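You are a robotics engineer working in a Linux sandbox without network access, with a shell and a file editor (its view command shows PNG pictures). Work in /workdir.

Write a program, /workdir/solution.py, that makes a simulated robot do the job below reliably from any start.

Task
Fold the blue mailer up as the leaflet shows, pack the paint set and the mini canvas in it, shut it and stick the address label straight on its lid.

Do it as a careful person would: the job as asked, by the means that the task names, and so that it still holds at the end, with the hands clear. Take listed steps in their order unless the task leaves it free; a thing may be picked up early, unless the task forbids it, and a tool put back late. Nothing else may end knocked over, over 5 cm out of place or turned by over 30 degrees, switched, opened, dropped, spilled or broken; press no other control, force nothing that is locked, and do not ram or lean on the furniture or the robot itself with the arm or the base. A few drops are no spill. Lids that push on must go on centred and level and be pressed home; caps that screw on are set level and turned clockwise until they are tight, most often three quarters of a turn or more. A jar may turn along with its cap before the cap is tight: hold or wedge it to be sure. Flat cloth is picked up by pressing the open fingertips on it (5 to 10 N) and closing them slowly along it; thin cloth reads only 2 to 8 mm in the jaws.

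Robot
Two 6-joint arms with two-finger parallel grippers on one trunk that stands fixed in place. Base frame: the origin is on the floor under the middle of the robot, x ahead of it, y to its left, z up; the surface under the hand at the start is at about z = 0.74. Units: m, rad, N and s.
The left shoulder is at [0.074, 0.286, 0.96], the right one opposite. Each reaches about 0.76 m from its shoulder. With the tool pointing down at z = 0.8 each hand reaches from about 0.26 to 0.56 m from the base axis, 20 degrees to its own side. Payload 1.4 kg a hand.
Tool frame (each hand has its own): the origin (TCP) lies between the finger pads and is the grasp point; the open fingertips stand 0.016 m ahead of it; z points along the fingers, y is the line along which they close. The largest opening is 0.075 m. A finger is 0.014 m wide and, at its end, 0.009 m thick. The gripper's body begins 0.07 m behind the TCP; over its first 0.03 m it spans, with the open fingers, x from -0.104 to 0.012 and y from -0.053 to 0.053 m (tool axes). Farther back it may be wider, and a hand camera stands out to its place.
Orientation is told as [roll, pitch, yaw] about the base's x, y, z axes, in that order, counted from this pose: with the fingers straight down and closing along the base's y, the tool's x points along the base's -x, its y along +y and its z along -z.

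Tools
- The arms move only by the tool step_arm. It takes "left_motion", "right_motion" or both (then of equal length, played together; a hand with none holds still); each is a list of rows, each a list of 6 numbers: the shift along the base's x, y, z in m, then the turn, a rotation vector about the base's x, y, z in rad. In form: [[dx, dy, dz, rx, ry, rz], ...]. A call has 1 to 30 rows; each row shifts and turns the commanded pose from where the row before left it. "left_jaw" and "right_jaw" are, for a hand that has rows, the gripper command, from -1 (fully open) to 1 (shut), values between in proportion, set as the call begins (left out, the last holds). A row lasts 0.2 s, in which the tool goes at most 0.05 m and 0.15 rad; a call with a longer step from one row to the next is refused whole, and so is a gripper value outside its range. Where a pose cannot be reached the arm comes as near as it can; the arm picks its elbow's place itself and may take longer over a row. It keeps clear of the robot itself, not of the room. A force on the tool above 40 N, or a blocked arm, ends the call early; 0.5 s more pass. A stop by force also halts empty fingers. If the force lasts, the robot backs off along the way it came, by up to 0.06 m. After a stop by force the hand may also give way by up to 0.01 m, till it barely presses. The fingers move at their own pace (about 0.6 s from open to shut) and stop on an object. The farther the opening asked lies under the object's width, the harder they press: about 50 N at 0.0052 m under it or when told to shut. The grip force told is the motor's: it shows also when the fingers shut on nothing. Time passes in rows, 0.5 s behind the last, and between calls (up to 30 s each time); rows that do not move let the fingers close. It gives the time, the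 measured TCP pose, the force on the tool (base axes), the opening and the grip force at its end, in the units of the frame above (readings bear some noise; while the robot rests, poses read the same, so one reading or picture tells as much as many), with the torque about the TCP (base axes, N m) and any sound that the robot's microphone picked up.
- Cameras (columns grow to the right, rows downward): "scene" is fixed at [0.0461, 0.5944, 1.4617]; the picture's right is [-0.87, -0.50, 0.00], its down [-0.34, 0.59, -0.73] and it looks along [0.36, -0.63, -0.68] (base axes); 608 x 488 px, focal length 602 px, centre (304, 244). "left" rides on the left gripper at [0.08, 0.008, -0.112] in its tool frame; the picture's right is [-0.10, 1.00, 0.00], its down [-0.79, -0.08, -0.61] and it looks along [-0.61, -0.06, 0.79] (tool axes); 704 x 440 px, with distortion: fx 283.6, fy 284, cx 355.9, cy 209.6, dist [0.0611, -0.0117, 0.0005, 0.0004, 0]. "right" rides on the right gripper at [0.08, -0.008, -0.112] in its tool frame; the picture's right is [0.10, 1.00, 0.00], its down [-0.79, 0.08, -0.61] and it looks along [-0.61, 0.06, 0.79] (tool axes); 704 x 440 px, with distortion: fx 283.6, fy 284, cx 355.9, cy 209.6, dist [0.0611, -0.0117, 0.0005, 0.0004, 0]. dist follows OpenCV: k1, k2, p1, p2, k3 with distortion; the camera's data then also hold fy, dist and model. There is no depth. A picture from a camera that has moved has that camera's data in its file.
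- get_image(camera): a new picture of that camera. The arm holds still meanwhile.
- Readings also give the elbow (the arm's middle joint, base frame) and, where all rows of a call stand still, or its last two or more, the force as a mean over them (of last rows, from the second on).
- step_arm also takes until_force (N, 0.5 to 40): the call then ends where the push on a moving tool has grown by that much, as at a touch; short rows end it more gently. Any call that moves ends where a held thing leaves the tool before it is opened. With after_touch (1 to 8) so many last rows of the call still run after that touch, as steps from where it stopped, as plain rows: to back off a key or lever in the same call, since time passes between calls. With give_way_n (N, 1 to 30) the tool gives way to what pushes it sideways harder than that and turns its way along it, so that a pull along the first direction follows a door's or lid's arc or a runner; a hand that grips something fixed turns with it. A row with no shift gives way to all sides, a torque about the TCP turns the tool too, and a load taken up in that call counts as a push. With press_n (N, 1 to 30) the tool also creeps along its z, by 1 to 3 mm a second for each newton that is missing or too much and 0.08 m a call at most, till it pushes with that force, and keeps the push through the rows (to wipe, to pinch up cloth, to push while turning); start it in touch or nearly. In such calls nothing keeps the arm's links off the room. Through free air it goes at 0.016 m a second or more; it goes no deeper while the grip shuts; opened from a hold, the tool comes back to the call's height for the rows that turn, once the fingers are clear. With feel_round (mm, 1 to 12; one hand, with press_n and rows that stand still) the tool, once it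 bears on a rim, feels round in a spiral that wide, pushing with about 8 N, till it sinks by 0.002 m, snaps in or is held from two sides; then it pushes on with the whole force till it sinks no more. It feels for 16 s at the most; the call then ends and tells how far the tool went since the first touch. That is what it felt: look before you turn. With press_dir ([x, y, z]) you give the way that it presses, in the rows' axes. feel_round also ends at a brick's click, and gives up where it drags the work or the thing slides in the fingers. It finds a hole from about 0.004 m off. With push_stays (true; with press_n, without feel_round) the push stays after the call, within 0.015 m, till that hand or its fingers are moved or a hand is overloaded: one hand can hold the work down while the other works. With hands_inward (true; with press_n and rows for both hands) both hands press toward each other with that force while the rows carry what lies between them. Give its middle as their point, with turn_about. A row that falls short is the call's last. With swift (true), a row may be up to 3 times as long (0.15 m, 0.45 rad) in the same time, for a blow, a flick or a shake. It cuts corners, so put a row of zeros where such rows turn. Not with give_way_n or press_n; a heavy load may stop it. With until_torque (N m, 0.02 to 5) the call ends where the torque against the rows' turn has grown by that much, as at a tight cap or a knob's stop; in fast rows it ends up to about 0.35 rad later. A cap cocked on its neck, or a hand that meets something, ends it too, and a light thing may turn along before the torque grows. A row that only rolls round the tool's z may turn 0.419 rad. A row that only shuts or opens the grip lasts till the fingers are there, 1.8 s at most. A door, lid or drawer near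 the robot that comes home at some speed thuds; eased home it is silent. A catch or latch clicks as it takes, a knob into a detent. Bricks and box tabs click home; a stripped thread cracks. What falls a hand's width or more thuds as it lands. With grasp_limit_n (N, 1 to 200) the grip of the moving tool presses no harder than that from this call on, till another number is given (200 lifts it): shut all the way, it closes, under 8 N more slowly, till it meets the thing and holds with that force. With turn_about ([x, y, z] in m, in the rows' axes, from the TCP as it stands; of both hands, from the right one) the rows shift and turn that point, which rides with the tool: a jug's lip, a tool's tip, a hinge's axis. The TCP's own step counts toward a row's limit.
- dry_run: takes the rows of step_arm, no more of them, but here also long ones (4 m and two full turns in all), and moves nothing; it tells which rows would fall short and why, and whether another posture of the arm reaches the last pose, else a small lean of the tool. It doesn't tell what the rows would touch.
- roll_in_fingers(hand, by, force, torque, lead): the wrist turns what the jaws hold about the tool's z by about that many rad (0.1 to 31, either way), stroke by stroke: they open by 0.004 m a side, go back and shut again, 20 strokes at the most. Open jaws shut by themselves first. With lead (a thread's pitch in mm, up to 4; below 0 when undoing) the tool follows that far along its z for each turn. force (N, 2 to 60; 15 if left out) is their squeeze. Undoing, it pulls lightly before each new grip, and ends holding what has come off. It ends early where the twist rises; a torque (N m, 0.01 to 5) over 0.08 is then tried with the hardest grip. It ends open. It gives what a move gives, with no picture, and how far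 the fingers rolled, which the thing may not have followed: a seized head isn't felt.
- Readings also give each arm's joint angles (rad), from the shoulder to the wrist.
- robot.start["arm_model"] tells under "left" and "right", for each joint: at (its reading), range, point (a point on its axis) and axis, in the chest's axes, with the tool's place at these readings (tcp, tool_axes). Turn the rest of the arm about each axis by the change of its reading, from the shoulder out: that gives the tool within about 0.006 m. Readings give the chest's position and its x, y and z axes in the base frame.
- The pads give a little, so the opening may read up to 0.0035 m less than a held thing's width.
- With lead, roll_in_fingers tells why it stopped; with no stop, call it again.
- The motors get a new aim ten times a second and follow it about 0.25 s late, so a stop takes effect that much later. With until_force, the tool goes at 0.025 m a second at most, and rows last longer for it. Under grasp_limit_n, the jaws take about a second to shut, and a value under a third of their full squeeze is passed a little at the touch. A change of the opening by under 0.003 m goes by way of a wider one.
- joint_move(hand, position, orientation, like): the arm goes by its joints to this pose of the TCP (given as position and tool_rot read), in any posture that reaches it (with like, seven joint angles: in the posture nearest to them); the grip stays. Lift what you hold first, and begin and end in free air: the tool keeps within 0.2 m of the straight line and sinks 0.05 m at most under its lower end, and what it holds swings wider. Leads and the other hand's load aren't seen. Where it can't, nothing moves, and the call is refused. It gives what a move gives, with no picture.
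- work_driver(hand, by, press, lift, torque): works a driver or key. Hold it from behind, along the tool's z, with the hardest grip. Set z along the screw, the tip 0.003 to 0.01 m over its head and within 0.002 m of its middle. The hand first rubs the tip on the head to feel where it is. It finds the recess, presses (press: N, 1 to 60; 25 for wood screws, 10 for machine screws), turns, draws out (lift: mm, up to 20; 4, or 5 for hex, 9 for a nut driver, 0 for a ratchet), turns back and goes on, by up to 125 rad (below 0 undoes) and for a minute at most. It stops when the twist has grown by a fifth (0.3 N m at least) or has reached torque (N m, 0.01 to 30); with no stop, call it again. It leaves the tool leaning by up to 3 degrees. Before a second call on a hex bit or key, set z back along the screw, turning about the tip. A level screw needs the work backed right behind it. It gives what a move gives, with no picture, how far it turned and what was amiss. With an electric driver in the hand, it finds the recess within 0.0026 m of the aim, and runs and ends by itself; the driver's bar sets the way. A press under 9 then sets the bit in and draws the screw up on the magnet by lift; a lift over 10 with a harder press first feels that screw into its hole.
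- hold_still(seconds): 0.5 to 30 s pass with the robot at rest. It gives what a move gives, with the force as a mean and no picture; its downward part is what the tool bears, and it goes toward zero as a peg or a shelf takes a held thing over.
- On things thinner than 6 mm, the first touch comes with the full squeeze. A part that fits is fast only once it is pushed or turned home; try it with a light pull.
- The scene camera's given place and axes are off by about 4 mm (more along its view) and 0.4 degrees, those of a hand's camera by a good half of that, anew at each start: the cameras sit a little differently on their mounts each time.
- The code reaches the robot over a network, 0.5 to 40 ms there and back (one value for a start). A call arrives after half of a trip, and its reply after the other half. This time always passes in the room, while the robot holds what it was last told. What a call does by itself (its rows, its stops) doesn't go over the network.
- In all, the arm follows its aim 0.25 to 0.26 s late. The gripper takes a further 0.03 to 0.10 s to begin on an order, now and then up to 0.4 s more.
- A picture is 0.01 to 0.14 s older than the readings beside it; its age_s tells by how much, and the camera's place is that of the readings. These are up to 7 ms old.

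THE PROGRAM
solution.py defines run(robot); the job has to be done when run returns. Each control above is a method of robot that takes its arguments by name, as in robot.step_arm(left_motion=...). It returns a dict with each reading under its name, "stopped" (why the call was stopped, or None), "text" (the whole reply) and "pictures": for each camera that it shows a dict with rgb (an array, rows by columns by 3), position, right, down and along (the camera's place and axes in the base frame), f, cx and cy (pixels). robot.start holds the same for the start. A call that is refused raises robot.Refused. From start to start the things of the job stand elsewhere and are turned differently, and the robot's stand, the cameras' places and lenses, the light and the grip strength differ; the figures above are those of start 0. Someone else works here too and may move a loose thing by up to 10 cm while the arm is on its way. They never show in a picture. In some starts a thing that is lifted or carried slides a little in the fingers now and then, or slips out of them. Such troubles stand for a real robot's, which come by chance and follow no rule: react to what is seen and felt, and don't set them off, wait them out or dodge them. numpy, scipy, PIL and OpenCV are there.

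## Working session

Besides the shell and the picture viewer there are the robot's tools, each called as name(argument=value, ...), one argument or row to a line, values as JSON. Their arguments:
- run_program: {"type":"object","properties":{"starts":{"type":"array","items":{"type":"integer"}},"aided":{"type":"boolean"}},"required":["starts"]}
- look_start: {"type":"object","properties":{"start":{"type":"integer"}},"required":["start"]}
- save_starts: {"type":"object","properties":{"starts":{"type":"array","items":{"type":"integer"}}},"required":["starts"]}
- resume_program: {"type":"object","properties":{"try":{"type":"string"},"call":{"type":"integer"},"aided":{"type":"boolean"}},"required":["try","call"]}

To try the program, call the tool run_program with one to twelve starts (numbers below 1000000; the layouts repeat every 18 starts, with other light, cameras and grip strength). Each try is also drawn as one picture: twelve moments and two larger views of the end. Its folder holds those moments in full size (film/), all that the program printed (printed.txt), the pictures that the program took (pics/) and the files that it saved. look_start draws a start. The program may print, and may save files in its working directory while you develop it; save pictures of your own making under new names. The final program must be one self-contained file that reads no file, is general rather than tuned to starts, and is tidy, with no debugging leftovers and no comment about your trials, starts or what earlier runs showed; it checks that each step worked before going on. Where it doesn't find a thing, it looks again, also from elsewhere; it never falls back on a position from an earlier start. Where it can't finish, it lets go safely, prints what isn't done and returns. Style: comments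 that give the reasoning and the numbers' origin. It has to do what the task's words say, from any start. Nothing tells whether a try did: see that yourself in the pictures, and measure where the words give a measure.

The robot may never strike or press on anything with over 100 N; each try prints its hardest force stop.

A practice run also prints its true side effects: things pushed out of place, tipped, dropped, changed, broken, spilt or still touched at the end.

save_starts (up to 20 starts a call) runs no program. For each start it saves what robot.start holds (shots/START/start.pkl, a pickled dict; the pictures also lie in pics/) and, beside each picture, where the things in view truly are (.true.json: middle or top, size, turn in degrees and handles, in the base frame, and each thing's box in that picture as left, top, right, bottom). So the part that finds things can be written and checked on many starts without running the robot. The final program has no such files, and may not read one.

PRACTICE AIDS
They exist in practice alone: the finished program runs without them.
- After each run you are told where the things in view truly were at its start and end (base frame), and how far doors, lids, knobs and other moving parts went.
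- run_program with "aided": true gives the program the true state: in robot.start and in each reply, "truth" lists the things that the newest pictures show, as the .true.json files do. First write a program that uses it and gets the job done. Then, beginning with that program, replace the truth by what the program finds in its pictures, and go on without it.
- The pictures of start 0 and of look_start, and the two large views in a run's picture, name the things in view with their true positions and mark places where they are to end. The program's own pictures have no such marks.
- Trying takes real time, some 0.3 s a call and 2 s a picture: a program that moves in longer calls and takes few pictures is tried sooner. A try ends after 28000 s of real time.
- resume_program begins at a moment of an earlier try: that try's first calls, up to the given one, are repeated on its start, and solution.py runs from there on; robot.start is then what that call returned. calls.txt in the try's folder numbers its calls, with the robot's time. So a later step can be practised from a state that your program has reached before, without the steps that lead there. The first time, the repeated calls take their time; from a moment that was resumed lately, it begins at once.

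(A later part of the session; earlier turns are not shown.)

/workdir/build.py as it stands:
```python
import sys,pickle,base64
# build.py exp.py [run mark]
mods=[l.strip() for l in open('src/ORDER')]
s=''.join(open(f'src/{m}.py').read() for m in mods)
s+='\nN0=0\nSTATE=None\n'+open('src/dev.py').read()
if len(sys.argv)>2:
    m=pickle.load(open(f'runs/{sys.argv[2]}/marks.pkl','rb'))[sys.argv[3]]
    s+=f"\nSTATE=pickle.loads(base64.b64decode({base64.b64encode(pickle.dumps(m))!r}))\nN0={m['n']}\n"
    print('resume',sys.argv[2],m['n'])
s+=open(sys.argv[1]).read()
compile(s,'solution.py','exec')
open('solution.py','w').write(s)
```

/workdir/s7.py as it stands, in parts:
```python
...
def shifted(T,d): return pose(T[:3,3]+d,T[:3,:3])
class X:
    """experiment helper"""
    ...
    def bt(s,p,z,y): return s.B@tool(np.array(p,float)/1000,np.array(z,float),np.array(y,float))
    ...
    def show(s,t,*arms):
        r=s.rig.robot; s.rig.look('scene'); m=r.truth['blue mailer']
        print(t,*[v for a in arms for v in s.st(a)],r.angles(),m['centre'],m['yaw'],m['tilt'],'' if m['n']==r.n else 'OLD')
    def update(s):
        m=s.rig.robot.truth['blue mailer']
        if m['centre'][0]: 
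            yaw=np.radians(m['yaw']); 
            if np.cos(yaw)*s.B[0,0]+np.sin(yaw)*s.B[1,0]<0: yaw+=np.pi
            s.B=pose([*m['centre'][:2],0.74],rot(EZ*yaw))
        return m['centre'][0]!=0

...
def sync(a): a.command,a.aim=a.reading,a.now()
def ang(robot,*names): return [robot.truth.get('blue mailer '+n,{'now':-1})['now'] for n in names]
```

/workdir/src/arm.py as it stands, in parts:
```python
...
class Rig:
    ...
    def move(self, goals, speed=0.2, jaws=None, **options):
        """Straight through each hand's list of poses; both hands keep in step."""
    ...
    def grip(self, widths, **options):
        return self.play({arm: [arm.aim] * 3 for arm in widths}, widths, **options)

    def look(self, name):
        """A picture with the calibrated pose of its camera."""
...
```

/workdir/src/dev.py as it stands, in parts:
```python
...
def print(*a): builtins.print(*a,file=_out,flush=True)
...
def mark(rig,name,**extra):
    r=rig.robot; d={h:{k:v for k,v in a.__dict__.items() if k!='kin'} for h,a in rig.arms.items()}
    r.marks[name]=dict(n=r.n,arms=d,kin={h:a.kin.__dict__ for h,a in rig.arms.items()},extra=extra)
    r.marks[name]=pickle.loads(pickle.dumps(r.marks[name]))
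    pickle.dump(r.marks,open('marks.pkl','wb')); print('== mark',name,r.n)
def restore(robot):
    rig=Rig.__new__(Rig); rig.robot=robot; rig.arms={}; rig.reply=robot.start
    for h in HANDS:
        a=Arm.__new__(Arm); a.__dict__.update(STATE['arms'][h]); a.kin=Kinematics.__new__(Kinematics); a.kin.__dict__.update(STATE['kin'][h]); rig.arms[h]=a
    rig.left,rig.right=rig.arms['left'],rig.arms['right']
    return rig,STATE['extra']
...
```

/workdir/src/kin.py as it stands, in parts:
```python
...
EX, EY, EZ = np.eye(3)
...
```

```bash
cd /workdir; cat runs/$(ls runs | tail -1)/out.txt | sed -z 's/\n    / =>/g' | sed -E 's/ (riw|row|rwt)=[0-9-]+//g'
```

```text
start [0.356, -0.033, 0.742] -110.0 0  =>[-0.0, 0.5, 16.7]
under [210.21  20.04   4.7 ] [-30.  -9.] [20.2  5.7 18. ] 0.0 [0.356, -0.033, 0.741] -110.0 0  =>[-0.0, 1.0, 18.4]
(45, 0) [159.7   20.05  71.93] [-22.6  -6.5] [ 1.4 -0.1 -2.3] 0.0 [0.357, -0.031, 0.741] -110.0 0  =>[31.2, 11.0, 36.2]
off [0.357, -0.031, 0.741] -110.0 0  =>[8.9, 7.8, 33.5]
(45, 15) [159.19  20.92  70.93] [-23.  -6.] [ 0.3  0.9 -3. ] 0.0 [0.356, -0.031, 0.741] -110.0 0  =>[37.6, 6.9, 27.9]
off [0.356, -0.031, 0.741] -110.0 0  =>[8.9, 7.7, 34.6]
(75, 0) [113.68  20.02  99.96] [-19.7  -5.2] [ 2.  -2.9 -0.2] 0.0 [0.356, -0.031, 0.741] -110.0 0  =>[68.3, 5.9, 26.6]
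off [0.356, -0.031, 0.741] -110.0 0  =>[7.5, 9.0, 37.0]
(75, 15) [114.72  18.98  99.57] [-19.5  -5.3] [ 2.4 -3.6 -0.3] 0.0 [0.356, -0.032, 0.741] -110.0 0  =>[69.8, 4.3, 23.6]
off [0.356, -0.032, 0.741] -110.0 0  =>[9.5, 7.8, 35.1]
(95, 0) [77.55 19.53 93.78] [-19.5  -5.3] [ 3.5 -3.7 -0. ] 0.0 [0.356, -0.032, 0.741] -110.0 0  =>[91.8, 5.3, 25.3]
off [0.356, -0.032, 0.741] -110.0 0  =>[44.7, 1.4, 18.7]
(110, 0) [60.93 19.59 78.87] [-19.4  -5.3] [ 3.4 -2.9  1. ] 0.0 [0.356, -0.032, 0.741] -110.0 0  =>[109.8, 2.1, 19.7]
off [0.356, -0.032, 0.741] -110.0 0  =>[55.0, 1.4, 18.7]
(120, 0) [62.46 19.   54.3 ] [-18.7  -5.2] [ 5.5 -2.5  1.5] 0.0 [0.356, -0.032, 0.741] -110.0 0  =>[123.4, -5.5, 1.9]
off [0.356, -0.032, 0.741] -110.0 0  =>[62.3, -0.8, 12.0]
(135, 0) [57.1  18.03 38.11] [-18.6  -5.8] [ 5.2 -2.4  3.6] 0.0 [0.356, -0.032, 0.741] -110.0 0  =>[137.0, -11.6, -20.9]
off [0.356, -0.032, 0.741] -110.0 0  =>[70.1, -0.7, -1.8]
== mark b 57
late [0.356, -0.033, 0.741] -110.0 0  =>[70.1, -0.7, -1.7]
```

```bash
cd /workdir; cat > e17.py <<'EOF'
def main(robot):
    rig,ex=restore(robot); L,R=rig.left,rig.right
    x=X(rig,ex['B']); bt,show=x.bt,x.show
    def A(): print('   ',ang(robot,'right outer wall','right wall top','right inner wall'),[l for l in rig.reply['text'].splitlines()[1:] if not l.startswith(('left','right','chest','stops'))])
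    H=lambda z: bt((-35,0,z),(0.45,0,-1),-EX)
    rig.move({R:[R.aim]*2,L:[shifted(L.aim,[0,0,0.03]),H(20),H(-3)]}); sync(R); show('start'); A(); x.update()
    def P(u,z,w): return bt((88+u+w/2,0,z),(0,0,-1),-EX)   # u: inner finger's inner face, from the crease
    rig.move({R:[bt((215,20,60),(-0.3,0,-1),-EX),bt((205,10,95),(0,0,-1),-EX)]})
    rig.move({R:[P(62,95,75)]},jaws={R:0.075})
    for u,z,w in ((20,100,75),(-20,92,75),(-45,72,75),(-50,55,68),(-45,40,55),(-38,30,44),(-28,22,32),(-18,18,20),(-12,18,12),(-8,18,0)):
        rig.move({R:[P(u,z,w)]*2},jaws={R:w/1000},speed=0.06); show((u,z,w,rig.reply['right_gripper_force']),R); A()
    rig.look('left')
    rig.grip({R:0.04}); show('open',R); A()
    rig.move({R:[shifted(R.aim,[0,0,0.08])]*2}); sync(R); show('off'); A()
    rig.look('left'); rig.look('right')
    mark(rig,'b',B=x.B)
EOF
cat s7.py e17.py > exp17.py; python3 build.py exp17.py 024_start7 b; python3 mock.py 7 3
```

```text
resume 024_start7 57
off  [0, 0, 0] 0 0 OLD
    [-1, -1, -1] []
== mark b 88
```

```bash
cd /workdir; ls; ls runs; cat src/ORDER; wc -l src/*.py; cat s7.py; cat e17.py
```

```text
build.py
cal0.py
cal1.py
cal2.py
cal3.py
cal_003_start0.pkl
cal_003_start7.pkl
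e10.py
e11.py
e12.py
e13.py
e14.py
e15.py
e16.py
e17.py
e8.py
e9.py
exp1.py
exp10.py
exp11.py
exp12.py
exp13.py
exp14.py
exp15.py
exp16.py
exp17.py
exp2.py
exp3.py
exp4.py
exp5.py
exp6.py
exp7.py
exp8.py
exp9.py
fix_003_start0.pkl
fix_003_start7.pkl
geo0.py
lg.py
maps.py
mock.py
pics
reach.py
runs
s7.py
shots
solution.py
src
start0
stiff.py
util.py
002_start0
003_start0
003_start7
004_start7
005_start7
006_start7
007_start7
008_start7
009_start7
010_start7
011_start7
012_start7
013_start7
014_start7
015_start7
016_start7
017_start7
018_start7
019_start7
020_start7
021_start7
022_start7
023_start7
024_start7
kin
see
arm
blank
  147 src/arm.py
   57 src/blank.py
   41 src/dev.py
  105 src/kin.py
   49 src/see.py
  399 total
FX={'left': [0.0031939226814051264, 0.005520748930695572, -0.0007217129983779038, 0.0037693608655154616, 0.011795913046921546, 0.0012464917167789337, -6.81939642893619e-24, 0.0003338342725313612, -0.0007289246870957572, 0.009613797318983834, 0.00523830553751081, 0.015132180193819738, 0.0019136163167680685, 0.0009633416846136549, -0.002920703369966577, -0.002029651855192533, -0.006246046913691363, -0.0003960665444661947, -0.0012531884957928527, -0.004931315171555832, -0.0038433918000482016, 0.0015920820711503771, 0.0013903112229186052], 'right': [0.008085414200067162, 0.01305503738102871, 0.007809333076129468, 0.019089398342632007, 0.02764233498859015, 0.04874775488929355, 7.801640406967373e-25, 0.00025735108215454506, -0.0005073711249460912, 0.007932123701035887, 0.011162342310623234, 0.008514697715312144, 0.0064602431358578615, -0.002270348902909022, -0.0035977916729681343, 0.006949881744362793, -0.019029149944857545, -0.0015565884287505717, 0.00010363090156824853, -0.00017570160667196422, 0.0007415263246275763, -0.004014189546769209, -0.0005544681207400862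]}
B7=np.array([[-0.3479753073395249, 0.9375036989164166, 0.0, 0.3619244811978097], [-0.9375036989164166, -0.3479753073395249, 0.0, -0.03072126788183717], [0.0, 0.0, 1.0, 0.7415], [0.0, 0.0, 0.0, 1.0]])

TIP=0.0125
KJ=np.array([150,250,120,20,10,12.])
def tool(tip,along,across):
    z=unit(along); y=unit(across-z*(np.asarray(across,float)@z))
    return pose(np.asarray(tip,float)-TIP*z,np.c_[np.cross(y,z),y,z])
def tip(T): return apply(T,[0,0,TIP])
def shifted(T,d): return pose(T[:3,3]+d,T[:3,:3])
class X:
    """experiment helper"""
    def __init__(s,rig,B): s.rig=rig; s.B=B
    def bt(s,p,z,y): return s.B@tool(np.array(p,float)/1000,np.array(z,float),np.array(y,float))
    def st(s,a):
        T=inv(s.B)@a.now(); return tip(T)*1000, np.degrees(T[:2,2]).round(1), (a.force@s.B[:3,:3]).round(1), round(a.opening*1000,1)
    def show(s,t,*arms):
        r=s.rig.robot; s.rig.look('scene'); m=r.truth['blue mailer']
        print(t,*[v for a in arms for v in s.st(a)],r.angles(),m['centre'],m['yaw'],m['tilt'],'' if m['n']==r.n else 'OLD')
    def update(s):
        m=s.rig.robot.truth['blue mailer']
        if m['centre'][0]: 
            yaw=np.radians(m['yaw']); 
            if np.cos(yaw)*s.B[0,0]+np.sin(yaw)*s.B[1,0]<0: yaw+=np.pi
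            s.B=pose([*m['centre'][:2],0.74],rot(EZ*yaw))
        return m['centre'][0]!=0

def loaded(arm,T,force,point=None):
    """aim that makes the hand, held at T, push with this force at the point"""
    c,q=arm.solve(T,arm.q)
    if q is None: raise Trouble('no reach %s'%T[:3,3])
    T0,J=arm.kin.jacobian(q); p=(tip(T) if point is None else point)-T[:3,3]
    T1=arm.kin.forward(q+J.T@np.r_[force,np.cross(p,force)]/KJ)[0]
    return pose(T[:3,3]+T1[:3,3]-T0[:3,3],T1[:3,:3]@T0[:3,:3].T@T[:3,:3])
def sync(a): a.command,a.aim=a.reading,a.now()
def ang(robot,*names): return [robot.truth.get('blue mailer '+n,{'now':-1})['now'] for n in names]
def main(robot):
    rig,ex=restore(robot); L,R=rig.left,rig.right
    x=X(rig,ex['B']); bt,show=x.bt,x.show
    def A(): print('   ',ang(robot,'right outer wall','right wall top','right inner wall'),[l for l in rig.reply['text'].splitlines()[1:] if not l.startswith(('left','right','chest','stops'))])
    H=lambda z: bt((-35,0,z),(0.45,0,-1),-EX)
    rig.move({R:[R.aim]*2,L:[shifted(L.aim,[0,0,0.03]),H(20),H(-3)]}); sync(R); show('start'); A(); x.update()
    def P(u,z,w): return bt((88+u+w/2,0,z),(0,0,-1),-EX)   # u: inner finger's inner face, from the crease
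    rig.move({R:[bt((215,20,60),(-0.3,0,-1),-EX),bt((205,10,95),(0,0,-1),-EX)]})
    rig.move({R:[P(62,95,75)]},jaws={R:0.075})
    for u,z,w in ((20,100,75),(-20,92,75),(-45,72,75),(-50,55,68),(-45,40,55),(-38,30,44),(-28,22,32),(-18,18,20),(-12,18,12),(-8,18,0)):
        rig.move({R:[P(u,z,w)]*2},jaws={R:w/1000},speed=0.06); show((u,z,w,rig.reply['right_gripper_force']),R); A()
    rig.look('left')
    rig.grip({R:0.04}); show('open',R); A()
    rig.move({R:[shifted(R.aim,[0,0,0.08])]*2}); sync(R); show('off'); A()
    rig.look('left'); rig.look('right')
    mark(rig,'b',B=x.B)
```

```bash
cd /workdir; cat src/kin.py src/see.py src/arm.py src/blank.py src/dev.py; cat build.py mock.py
```

```text
import math
import time

import cv2
import numpy as np
from scipy import optimize
from scipy.spatial.transform import Rotation

EX, EY, EZ = np.eye(3)
HANDS = ("left", "right")
DOWN = np.diag([-1.0, 1.0, -1.0])   # tool axes (columns) at tool_rot = 0


def unit(v):
    v = np.asarray(v, float)
    return v / np.linalg.norm(v)


def rot(vec):
    """Rotation matrix of a rotation vector."""
    return cv2.Rodrigues(np.asarray(vec, float))[0]


def rotvec(matrix):
    return Rotation.from_matrix(matrix).as_rotvec()


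def wrap(angle):
    return (angle + np.pi) % (2 * np.pi) - np.pi


def pose(position=(0, 0, 0), axes=None):
    T = np.eye(4)
    T[:3, 3] = position
    if axes is not None:
        T[:3, :3] = axes
    return T


def inv(T):
    return pose(-T[:3, :3].T @ T[:3, 3], T[:3, :3].T)


def apply(T, points):
    return np.asarray(points, float) @ T[:3, :3].T + T[:3, 3]


def turn_about(point, axis, angle):
    R = rot(np.asarray(axis, float) * angle)
    return pose(point - R @ point, R)


def between(A, B, s):
    """The pose a share s of the way from A to B."""
    turn = rotvec(B[:3, :3] @ A[:3, :3].T)
    return pose(A[:3, 3] + s * (B[:3, 3] - A[:3, 3]), rot(s * turn) @ A[:3, :3])


def read_pose(reply, hand):
    R = Rotation.from_euler("xyz", reply[hand + "_tool_rot"]).as_matrix() @ DOWN
    return pose(reply[hand + "_position"], R)


class Kinematics:
    """One arm, from robot.start["arm_model"]; the unused third joint is left out."""
    JOINTS = [0, 1, 3, 4, 5, 6]

    def __init__(self, start, hand):
        m = start["arm_model"][hand]
        chest = np.asarray(start["chest position"], float)
        self.at = np.array(m["at"])[self.JOINTS]
        self.range = np.array(m["range"])[self.JOINTS]
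        self.points = np.array(m["point"])[self.JOINTS] + chest
        self.axes = np.array([unit(m["axis"][j]) for j in self.JOINTS])
        R = np.array(m["tool_axes"], float).T
        self.tool = pose(m["tcp"] + chest, Rotation.from_matrix(R).as_matrix())

    def forward(self, q):
        """Tool pose, and a point on and the direction of each joint's axis."""
        T, points, axes = np.eye(4), [], []
        for p, a, d in zip(self.points, self.axes, q - self.at):
            points.append(apply(T, p))
            axes.append(T[:3, :3] @ a)
            T = T @ turn_about(p, a, d)
        return T @ self.tool, np.array(points), np.array(axes)

    def jacobian(self, q):
        T, points, axes = self.forward(q)
        return T, np.vstack([np.cross(axes, T[:3, 3] - points).T, axes.T])

    def inverse(self, target, q):
        """Joint angles for a tool pose, by Newton steps from q; the range isn't enforced."""
        q = np.array(q, float)
        for _ in range(40):
            T, J = self.jacobian(q)
            e = np.r_[target[:3, 3] - T[:3, 3], rotvec(target[:3, :3] @ T[:3, :3].T)]
            if np.abs(e).max() < 1e-5:
                return q
            step = np.linalg.solve(J.T @ J + 1e-6 * np.eye(6), J.T @ e)
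            q += step * min(1.0, 0.5 / np.abs(step).max())
        return None

    def margin(self, q):
        """Distance of the nearest joint from its end (rad); below 0 is out of range."""
        return -1.0 if q is None else np.minimum(q - self.range[:, 0], self.range[:, 1] - q).min()


class Camera:
    """A picture with its lens, and the pose (columns: right, down, along) it was taken from."""

    def __init__(self, picture):
        self.rgb = np.asarray(picture["rgb"])
        self.f = np.array([picture["f"], picture.get("fy", picture["f"])])
        # The given centre counts from the picture's corner, numpy from the first pixel's middle.
        self.centre = np.array([picture["cx"], picture["cy"]]) - 0.5
        self.dist = np.array(picture.get("dist", np.zeros(5)), float)
        axes = np.array([picture["right"], picture["down"], picture["along"]], float).T
        self.T = pose(picture["position"], Rotation.from_matrix(axes).as_matrix())
        f = self.rgb.astype(np.float32)
        self.blue = (f[..., 2] - f[..., 0]) / (f[..., 2] + f[..., 0] + 20)
        self.chroma = f[..., 2] - f[..., 0]

    def project(self, points, T=None):
        T = self.T if T is None else T
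        p = (np.asarray(points, float) - T[:3, 3]) @ T[:3, :3]
        z = np.maximum(p[..., 2], 1e-3)
        x, y = p[..., 0] / z, p[..., 1] / z
        k1, k2, p1, p2, k3 = self.dist
        r2 = np.minimum(x * x + y * y, 3.0)   # the polynomial holds inside the picture only
        g = 1 + r2 * (k1 + r2 * (k2 + r2 * k3))
        out = np.stack([x * g + 2 * p1 * x * y + p2 * (r2 + 2 * x * x),
                        y * g + p1 * (r2 + 2 * y * y) + 2 * p2 * x * y], -1)
        return out * self.f + self.centre

    def rays(self, pixels):
        K = np.array([[self.f[0], 0, self.centre[0]], [0, self.f[1], self.centre[1]], [0, 0, 1]])
        p = cv2.undistortPoints(np.asarray(pixels, float).reshape(-1, 1, 2), K, self.dist).reshape(-1, 2)
        return np.c_[p, np.ones(len(p))] @ self.T[:3, :3].T

    def on_plane(self, pixels, z):
        d = self.rays(pixels)
        return self.T[:3, 3] + d * ((z - self.T[2, 3]) / d[:, 2])[:, None]

    def inside(self, pixels, border=2):
        h, w = self.rgb.shape[:2]
        return ((pixels[..., 0] > border) & (pixels[..., 0] < w - 1 - border)
                & (pixels[..., 1] > border) & (pixels[..., 1] < h - 1 - border))


def sample(image, pixels):
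    p = np.asarray(pixels, np.float32)
    flat = p.reshape(-1, p.shape[-2], 2) if p.ndim > 2 else p[None]
    out = cv2.remap(image, flat[..., 0], flat[..., 1], cv2.INTER_LINEAR, borderMode=cv2.BORDER_REPLICATE)
    return out.reshape(p.shape[:-1] + image.shape[2:])


class Trouble(Exception):
    """A step that didn't work."""


class Arm:
    """One arm: its readings, its command, and the calibration that turns readings into true poses."""
    # Calibration: joint offsets, sag per N m of weight, shift and tilt of the shoulder, camera mount.
    SPREAD = np.r_[np.radians([2, 2, 2, 3, 2, 2]), np.radians([0.001, 0.06, 0.1, 0.25, 0.25, 0.5]),
                   0.015, 0.008, 0.008, np.radians([0.3, 0.7]), [0.002] * 3, np.radians([0.25] * 3)]
    USUAL = np.r_[np.zeros(6), np.radians([0, 0.02, 0.03, 0.45, 0.4, 0.5]), np.zeros(11)]

    def __init__(self, start, hand):
        self.hand = hand
        self.side = 1 if hand == "left" else -1
        self.kin = Kinematics(start, hand)
        self.fix = self.USUAL.copy()
        self.command = read_pose(start, hand)
        self.read(start)
        self.mount = inv(self.reading) @ Camera(start["pictures"][hand]).T
        self.aim = self.now()

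    def read(self, reply):
        self.reading = read_pose(reply, self.hand)
        self.q = np.array(reply[self.hand + "_joint angles"])[Kinematics.JOINTS]
        self.opening = reply[self.hand + "_opening"]
        self.force = np.array(reply.get(self.hand + "_mean force", reply[self.hand + "_ft_force"]))

    def weight(self, q):
        """The tool's pose by the readings and the torque of the arm's own weight at each joint."""
        T, p, a = self.kin.forward(q)
        # Rough masses: their scale is absorbed by the fitted sag.
        masses = np.array([0, 1.4, 1.0, 0.45, 0.4, 0.7])
        centres = np.array([p[0], (p[1] + p[2]) / 2, (p[2] + p[3]) / 2, p[4], p[5], apply(T, [-0.04, 0, -0.09])])
        beyond = np.cumsum(masses[::-1])[::-1]
        moment = np.cumsum((masses[:, None] * centres)[::-1], 0)[::-1] - beyond[:, None] * p
        return T, 9.81 * (moment[:, 0] * a[:, 1] - moment[:, 1] * a[:, 0])

    def correction(self, q, fix=None, weight=None):
        """The true tool pose is this times the pose that is read at q."""
        fix = self.fix if fix is None else fix
        T, torque = self.weight(q) if weight is None else weight
        bent = self.kin.forward(q + fix[:6] + fix[6:12] * torque)[0]
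        shoulder = self.kin.points[0]
        tilt = rot([fix[15], fix[16], 0])
        return pose(shoulder - tilt @ shoulder + fix[12:15], tilt) @ bent @ inv(T)

    def lens(self, fix=None):
        fix = self.fix if fix is None else fix
        return self.mount @ pose(fix[17:20], rot(fix[20:23]))

    def now(self):
        return self.correction(self.q) @ self.reading

    def solve(self, target, q):
        """The command and the joint angles (None if there are none) that give a true pose."""
        command = target
        for _ in range(3):
            command = inv(self.correction(q)) @ target
            q = self.kin.inverse(command, q)
            if q is None:
                break
        return command, q


class Rig:
    """Both arms, moved along lists of true poses."""

    def __init__(self, robot):
        self.robot = robot
        self.arms = {h: Arm(robot.start, h) for h in HANDS}
        self.left, self.right = self.arms["left"], self.arms["right"]
        self.reply = robot.start

    def call(self, **arguments):
        self.reply = self.robot.step_arm(**arguments)
        for arm in self.arms.values():
            arm.read(self.reply)
        return self.reply

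    def play(self, paths, jaws=None, **options):
        """Each path is a list of true poses, one a row. Returns why it stopped, or None."""
        count = max(len(p) for p in paths.values())
        rows, commands = {}, {}
        for arm, path in paths.items():
            q, last = arm.q, arm.command
            rows[arm], commands[arm] = [], []
            for target in list(path) + [path[-1]] * (count - len(path)):
                command, found = arm.solve(target, q)
                if arm.kin.margin(found) < 0:
                    raise Trouble(f"the {arm.hand} hand can't reach {np.round(target[:3, 3], 3)} {found}")
                q = found
                rows[arm].append(np.r_[command[:3, 3] - last[:3, 3],
                                       rotvec(command[:3, :3] @ last[:3, :3].T)].tolist())
                commands[arm].append(command)
                last = command
        for first in range(0, count, 30):
            arguments = {arm.hand + "_motion": r[first:first + 30] for arm, r in rows.items()}
            arguments.update({arm.hand + "_jaw": jaw(w) for arm, w in (jaws or {}).items()})
            reply = self.call(**arguments, **options)
            last = min(first + 30, count) - 1
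            for arm, path in paths.items():
                arm.command, arm.aim = commands[arm][last], path[min(last, len(path) - 1)]
            if reply["stopped"]:
                for arm in paths:
                    arm.command, arm.aim = arm.reading, arm.now()
                return reply["stopped"]
            if "out of reach" in reply["text"]:
                raise Trouble(next(l for l in reply["text"].splitlines() if "out of reach" in l))
        return None

    def move(self, goals, speed=0.2, jaws=None, **options):
        """Straight through each hand's list of poses; both hands keep in step."""
        goals = {a: g if isinstance(g, list) else [g] for a, g in goals.items()}
        paths = {arm: [] for arm in goals}
        last = {arm: arm.aim for arm in goals}
        for k in range(max(len(g) for g in goals.values())):
            ends = {arm: g[min(k, len(g) - 1)] for arm, g in goals.items()}
            count = max(steps(last[arm], ends[arm], speed) for arm in goals)
            for arm in goals:
                paths[arm] += [between(last[arm], ends[arm], (i + 1) / count) for i in range(count)]
            last = ends
        return self.play(paths, jaws, **options)

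    def grip(self, widths, **options):
        return self.play({arm: [arm.aim] * 3 for arm in widths}, widths, **options)

    def look(self, name):
        """A picture with the calibrated pose of its camera."""
        camera = Camera(self.robot.get_image(camera=name)["pictures"][name])
        if name in self.arms:
            arm = self.arms[name]
            camera.arm, camera.q, camera.reading = arm, arm.q, arm.reading
            camera.T = arm.now() @ arm.lens()
        return camera


def jaw(width):
    return float(np.clip(1 - 2 * width / 0.075, -1, 1))


def steps(A, B, speed):
    """Rows from A to B; a row lasts 0.2 s and may hold 0.05 m and 0.15 rad."""
    shift = np.linalg.norm(B[:3, 3] - A[:3, 3])
    turn = np.linalg.norm(rotvec(B[:3, :3] @ A[:3, :3].T))
    return max(1, math.ceil(shift / min(0.2 * speed, 0.045)), math.ceil(turn / min(0.135, 2 * speed)))


TABLE = 0.740
CARD = 0.003
# The right half of the blank's outline (mm): x along the floor, y towards the lid.
HALF_OUTLINE = np.array([
    (0, -98), (7, -101), (10, -108.2), (85, -108.2), (88, -105.6), (105.6, -104.4), (131, -89.8), (131, -55),
    (128, -52), (131, -50.3), (149.4, -50.3), (149.4, -46), (154, -46), (212, -43), (212, -9), (215, -7),
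    (215, 7), (212, 9), (212, 43), (154, 46), (149.4, 46), (149.4, 50.3), (131, 50.3), (128, 52), (131, 55),
    (131, 89.8), (105.6, 104.4), (88, 105.6), (85, 108.2), (79, 109.5), (90, 113.2), (103, 121.2), (116, 134.3),
    (128, 150), (128, 177.4), (79.8, 195.4), (79.4, 202.5), (73.6, 203), (73.7, 235), (71, 243), (66.3, 249.3),
    (59.6, 253.5), (52, 255.3), (0, 255.3)]) / 1000
OUTLINE = np.vstack([HALF_OUTLINE, (HALF_OUTLINE * [-1, 1])[-2:0:-1]])


def edge_points(polygon, step=0.004, shortest=0.012):
    """Points along a counter-clockwise polygon, clear of its corners, and their outward normals."""
    points, normals = [], []
    for a, b in zip(polygon, np.roll(polygon, -1, 0)):
        length = np.linalg.norm(b - a)
        if length >= shortest:
            t = (b - a) / length
            for s in np.linspace(0.003, length - 0.003, int((length - 0.006) / step) + 1):
                points.append([*(a + t * s), 0])
                normals.append([t[1], -t[0], 0])
    return np.array(points), np.array(normals)


RIM, RIM_NORMALS = edge_points(OUTLINE)


def match_rim(camera, T, blank, reach):
    """Where the flat blank's rim shows against the table, up to reach pixels from where it is expected.

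    Gives the rim's points (blank frame), the pixels found and the direction in which each was sought.
    """
    normals = RIM_NORMALS @ blank[:3, :3].T
    # Where the cut face is turned to the camera, its lower edge borders on the table.
    facing = ((T[:3, 3] - apply(blank, RIM)) * normals).sum(1) > 0
    local = RIM + np.where(facing, -CARD / 2, CARD / 2)[:, None] * EZ
    points = apply(blank, local)
    p = camera.project(points, T)
    t = camera.project(points + 0.001 * np.cross(EZ, normals), T) - p
    n = np.c_[t[:, 1], -t[:, 0]]
    n /= np.linalg.norm(n, axis=1)[:, None] + 1e-9
    n *= np.sign(((camera.project(points + 0.001 * normals, T) - p) * n).sum(1))[:, None]
    s = np.arange(-reach - 4, reach + 4.01, 0.5)
    pixels = p[:, None] + s[None, :, None] * n[:, None]
    blue, chroma = sample(camera.blue, pixels), sample(camera.chroma, pixels)
    good = (blue[:, :-16] > 0.22) & (blue[:, 16:] < -0.03) & camera.inside(pixels[:, 8:-8], 4)
    drop = (chroma[:, 6:-10] - chroma[:, 10:-6]) * good
    best = np.argmax(drop * (1 - 0.3 * np.abs(s[8:-8]) / reach), 1)
    ok = good[np.arange(len(best)), best]
    window = best[:, None] + np.arange(2, 15)
    weight = np.maximum(-np.diff(np.take_along_axis(chroma, window, 1)), 0) ** 2
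    offset = (weight * (s[window][:, :-1] + 0.25)).sum(1) / (weight.sum(1) + 1e-6)
    return local[ok], (p + offset[:, None] * n)[ok], n[ok]


import pickle,base64,builtins,traceback
np.set_printoptions(precision=2,suppress=True,linewidth=200)
_out=open('out.txt','w')
def print(*a): builtins.print(*a,file=_out,flush=True)
class Rec:
    """development only: records all replies"""
    def __init__(s, robot):
        s.r=robot; s.start=robot.start; s.Refused=robot.Refused; s.log=[('start',{},robot.start)]; s.n=N0; s.truth={}; s.marks={}
        s.see(robot.start)
    def see(s,r):
        for t in r.get('truth',[]): s.truth[t['name']]=dict(t,n=s.n)
    def __getattr__(s,name):
        f=getattr(s.r,name)
        def g(**k):
            s.n+=1; r=f(**k); s.see(r)
            rr=dict(r,n=s.n)
            if 'pictures' in rr:
                rr['pictures']={c:dict(p,rgb=cv2.imencode('.png',np.asarray(p['rgb']))[1]) for c,p in rr['pictures'].items()}
            s.log.append((name,k,rr)); return r
        return g
    def angles(s):
        return ' '.join(f"{''.join(w[0] for w in n[12:].split())}={t['now']:.0f}" for n,t in sorted(s.truth.items()) if 'now' in t and t['n']==s.n and abs(t['now'])>0.5)
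    def save(s): pickle.dump(s.log,open('log.pkl','wb'))
def mark(rig,name,**extra):
    r=rig.robot; d={h:{k:v for k,v in a.__dict__.items() if k!='kin'} for h,a in rig.arms.items()}
    r.marks[name]=dict(n=r.n,arms=d,kin={h:a.kin.__dict__ for h,a in rig.arms.items()},extra=extra)
    r.marks[name]=pickle.loads(pickle.dumps(r.marks[name]))
    pickle.dump(r.marks,open('marks.pkl','wb')); print('== mark',name,r.n)
def restore(robot):
    rig=Rig.__new__(Rig); rig.robot=robot; rig.arms={}; rig.reply=robot.start
    for h in HANDS:
        a=Arm.__new__(Arm); a.__dict__.update(STATE['arms'][h]); a.kin=Kinematics.__new__(Kinematics); a.kin.__dict__.update(STATE['kin'][h]); rig.arms[h]=a
    rig.left,rig.right=rig.arms['left'],rig.arms['right']
    return rig,STATE['extra']
def run(robot):
    rec=Rec(robot)
    try: main(rec)
    except Exception: print(traceback.format_exc()); builtins.print('EXC')
    finally: rec.save()
import sys,pickle,base64
# build.py exp.py [run mark]
mods=[l.strip() for l in open('src/ORDER')]
s=''.join(open(f'src/{m}.py').read() for m in mods)
s+='\nN0=0\nSTATE=None\n'+open('src/dev.py').read()
if len(sys.argv)>2:
    m=pickle.load(open(f'runs/{sys.argv[2]}/marks.pkl','rb'))[sys.argv[3]]
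    s+=f"\nSTATE=pickle.loads(base64.b64decode({base64.b64encode(pickle.dumps(m))!r}))\nN0={m['n']}\n"
    print('resume',sys.argv[2],m['n'])
s+=open(sys.argv[1]).read()
compile(s,'solution.py','exec')
open('solution.py','w').write(s)
"""kinematic stand-in: python3 mock.py START  (runs solution.py in a scratch dir)"""
import sys,os,pickle,numpy as np
src=open('/workdir/solution.py').read()
st=pickle.load(open(f'/workdir/shots/{sys.argv[1]}/start.pkl','rb'))
os.makedirs('/tmp/mock',exist_ok=True); os.chdir('/tmp/mock')
g={'__name__':'sol'}; exec(compile(src,'solution.py','exec'),g)
from scipy.spatial.transform import Rotation
class M:
    class Refused(Exception): pass
    def __init__(s):
        s.start=dict(st,truth=[dict(name='blue mailer',centre=[0,0,0],yaw=0,tilt=0)]); s.K={h:g['Kinematics'](st,h) for h in g['HANDS']}
        s.T={h:g['read_pose'](st,h) for h in s.K}; s.q={h:s.K[h].at for h in s.K}; s.w={h:0.075 for h in s.K}; s.t=0
        if g.get('STATE'):
            for h in s.K: a=g['STATE']['arms'][h]; s.T[h]=a['command']; s.q[h]=a['q']; s.w[h]=a['opening']
    def rep(s):
        r={'stopped':None,'text':'','t':s.t}
        for h in s.K:
            r[h+'_position']=s.T[h][:3,3].tolist(); r[h+'_tool_rot']=Rotation.from_matrix(s.T[h][:3,:3]@g['DOWN']).as_euler('xyz').tolist()
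            r[h+'_joint angles']=np.insert(s.q[h],2,0).tolist(); r[h+'_opening']=s.w[h]; r[h+'_ft_force']=[0,0,0]; r[h+'_gripper_force']=0; r[h+'_wrist_torque']=[0,0,0]
        return r
    def step_arm(s,**k):
        for h in s.K:
            for row in k.get(h+'_motion',[]):
                row=np.array(row)
                if np.linalg.norm(row[:3])>0.05 or np.linalg.norm(row[3:])>0.15: raise s.Refused(str(row))
                s.T[h]=g['pose'](s.T[h][:3,3]+row[:3],g['rot'](row[3:])@s.T[h][:3,:3]); s.q[h]=s.K[h].inverse(s.T[h],s.q[h])
            if h+'_jaw' in k: s.w[h]=(1-k[h+'_jaw'])/2*0.075
        s.t+=0.5+0.2*max(len(k.get(h+'_motion',[])) for h in s.K)
        return s.rep()
    def hold_still(s,seconds): s.t+=seconds; return s.rep()
    def get_image(s,camera): return {'pictures':{camera:st['pictures'][camera]},'stopped':None}
g['run'](M()); o=open('out.txt').read().splitlines(); print('\n'.join(o[-int(sys.argv[2]) if len(sys.argv)>2 else -4:]))
```

resume_program(
  try="024_start7",
  call=57,
  aided=true,
)

```text
start 7: the program ran to its end; ended at 116 s after 31 calls; force stops 0; side effects: post mailer is still touched; post mailer right inner is still touched; picture: runs/025_start7/film.png
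truly, at the start (base frame, m): blue mailer middle [0.362, -0.031, 0.741], turned -110.0 degrees; paint set middle [0.493, -0.265, 0.75], turned 102.0 degrees; blue mailer inside top [0.366, -0.032, 0.743], turned -110.0 degrees; mini canvas middle [0.409, -0.436, 0.748], turned 106.0 degrees; address label middle [0.53, 0.19, 0.815], turned -84.0 degrees; easel cheek middle [0.381, -0.558, 0.827], turned -90.0 degrees; easel cheek middle [0.381, -0.6, 0.827], turned -90.0 degrees; cross bar middle [0.38, -0.642, 0.764], turned 0.0 degrees; easel parts holder middle [0.38, -0.6, 0.749], turned -90.0 degrees; easel foot middle [0.375, -0.785, 0.752], turned -90.0 degrees; blue mailer left inner wall middle [0.425, 0.141, 0.741], turned to 0.0 degrees (shut 90.0, open 0.0); blue mailer left front ear middle [0.327, 0.096, 0.741], turned to -0.0 degrees (shut 90.0, open 0.0); blue mailer left wall top middle [0.414, 0.111, 0.741], turned to 0.0 degrees (shut 90.0, open 0.0); label feeder middle [0.577, 0.194, 0.777], turned -84.0 degrees; blue mailer left outer wall middle [0.403, 0.08, 0.741], turned to -0.0 degrees (shut 90.0, open 0.0); blue mailer right inner wall middle [0.298, -0.202, 0.741], turned to -0.0 degrees (shut 90.0, open 0.0)
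truly, at the end (base frame, m): blue mailer middle [0.355, -0.037, 0.741], turned -109.0 degrees; paint set middle [0.492, -0.269, 0.749], turned 103.0 degrees; blue mailer inside top [0.358, -0.038, 0.743], turned -109.0 degrees; mini canvas middle [0.409, -0.436, 0.748], turned 106.0 degrees; address label middle [0.53, 0.19, 0.815], turned -84.0 degrees; blue mailer right inner wall middle [0.337, -0.088, 0.822], turned to -26.4 degrees (shut 90.0, open 0.0); blue mailer right wall top middle [0.329, -0.111, 0.801], turned to 67.2 degrees (shut 90.0, open 0.0); blue mailer right outer wall middle [0.326, -0.117, 0.771], turned to 96.2 degrees (shut 90.0, open 0.0); blue mailer left outer wall middle [0.394, 0.075, 0.742], turned to 0.1 degrees (shut 90.0, open 0.0); blue mailer front wall middle [0.281, -0.011, 0.742], turned to 0.2 degrees (shut 90.0, open 0.0); blue mailer back wall middle [0.429, -0.063, 0.742], turned to 0.2 degrees (shut 90.0, open 0.0); blue mailer left back ear middle [0.462, 0.038, 0.742], turned to 0.1 degrees (shut 90.0, open 0.0); blue mailer left front ear middle [0.317, 0.089, 0.742], turned to 0.1 degrees (shut 90.0, open 0.0); blue mailer left wall top middle [0.404, 0.106, 0.742], turned to -0.0 degrees (shut 90.0, open 0.0); blue mailer right front ear middle [0.247, -0.111, 0.742], turned to 0.2 degrees (shut 90.0, open 0.0); blue mailer right back ear middle [0.392, -0.162, 0.742], turned to 0.2 degrees (shut 90.0, open 0.0)
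truly, parts that move: blue mailer left inner wall turns from 90 (shut) to 0 (open) degrees: 0 at the start, 0 to 0 on the way, -0 at the end; blue mailer left front ear turns from 90 (shut) to 0 (open) degrees: -0 at the start, -0 to 0.1 on the way, 0.1 at the end; blue mailer left wall top turns from 90 (shut) to 0 (open) degrees: 0 at the start, 0 to 0 on the way, -0 at the end; blue mailer left outer wall turns from 90 (shut) to 0 (open) degrees: -0 at the start, -0 to 0.1 on the way, 0.1 at the end; blue mailer right inner wall turns from 90 (shut) to 0 (open) degrees: -0 at the start, -59.5 to 37 on the way, -26.4 at the end; blue mailer right wall top turns from 90 (shut) to 0 (open) degrees: 0.5 at the start, -11.7 to 127.5 on the way, 67.2 at the end; blue mailer right outer wall turns from 90 (shut) to 0 (open) degrees: -0 at the start, -0 to 145.3 on the way, 96.2 at the end; blue mailer right back ear turns from 90 (shut) to 0 (open) degrees: 0 at the start, 0 to 0.2 on the way, 0.2 at the end
```

```bash
cd /workdir; cat runs/$(ls runs|tail -1)/out.txt | sed -z 's/\n    / =>/g'
```

```text
start riw=-2 row=70 rwt=-1 [0.356, -0.032, 0.741] -110.0 0  =>[70.1, -0.7, -1.7] []
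(20, 100, 75, 0.1) [144.58   0.55 100.87] [-0.8 -0.3] [ 2.7 -1.7  0.4] 74.9 riw=2 row=86 rwt=1 [0.356, -0.032, 0.741] -110.0 0  =>[85.5, 1.1, 2.0] []
(-20, 92, 75, 0.1) [103.92   0.48  92.08] [-1.1 -0.8] [ 3.2 -2.7  1. ] 74.9 riw=1 row=110 rwt=1 [0.356, -0.032, 0.741] -110.0 0  =>[109.9, 0.9, 1.1] []
(-45, 72, 75, 0.0) [81.11  0.37 72.21] [-0.8 -0.9] [ 0.7 -0.3  0.9] 74.9 riw=2 row=128 rwt=2 [0.356, -0.032, 0.741] -110.0 0  =>[127.9, 1.6, 2.0] []
(-50, 55, 68, 0.1) [71.62  0.74 55.09] [-0.7 -0.9] [ 2.1 -0.1  2.7] 68.0 riw=3 row=139 rwt=3 [0.356, -0.032, 0.741] -110.0 0  =>[138.9, 2.7, 2.9] []
(-45, 40, 55, 0.2) [66.24  1.41 42.21] [-1.8 -0.8] [ 0.7 -0.2  7.8] 54.9 riw=14 row=142 rwt=14 [0.356, -0.032, 0.741] -110.0 0  =>[142.3, 13.9, 14.1] []
(-38, 30, 44, 1.1) [60.32  1.16 36.07] [-3.4 -1.1] [-2.2  2.  13.8] 44.0 riw=3 row=143 rwt=44 [0.356, -0.032, 0.741] -110.0 0  =>[143.3, 44.1, 3.1] []
(-28, 22, 32, 2.1) [55.61  1.44 30.33] [-5.4 -1.5] [-3.7  0.  14.7] 32.4 riw=-8 row=144 rwt=71 [0.356, -0.032, 0.741] -110.0 0  =>[144.4, 70.8, -7.9] []
(-18, 18, 20, 3.6) [52.2  0.5 28.3] [-7.3 -2. ] [-4.9 -1.8 18. ] 20.6 riw=-13 row=145 rwt=74 [0.356, -0.033, 0.741] -110.0 0  =>[145.3, 74.2, -13.3] []
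(-12, 18, 12, 23.8) [54.66 -0.16 29.72] [-7.1 -2.2] [-4.4  1.6 22.7] 15.9 riw=-31 row=142 rwt=97 [0.355, -0.033, 0.741] -110.0 0  =>[141.6, 97.1, -30.8] []
(-8, 18, 0, 59.8) [56.27 -0.16 29.88] [-6.4 -2.3] [-1.2 -1.1 22.6] 11.6 riw=-60 row=140 rwt=128 [0.355, -0.034, 0.741] -110.0 0  =>[140.1, 127.5, -59.5] []
open [60.68 -0.27 27.27] [-5.5 -2.1] [-0.5  1.4 19.2] 40.0 riw=-39 row=145 rwt=98 [0.355, -0.034, 0.741] -110.0 0  =>[145.2, 98.5, -39.3] []
off riw=-26 row=96 rwt=67 [0.355, -0.037, 0.741] -109.0 0  =>[96.2, 67.2, -26.4] []
== mark b 88
```

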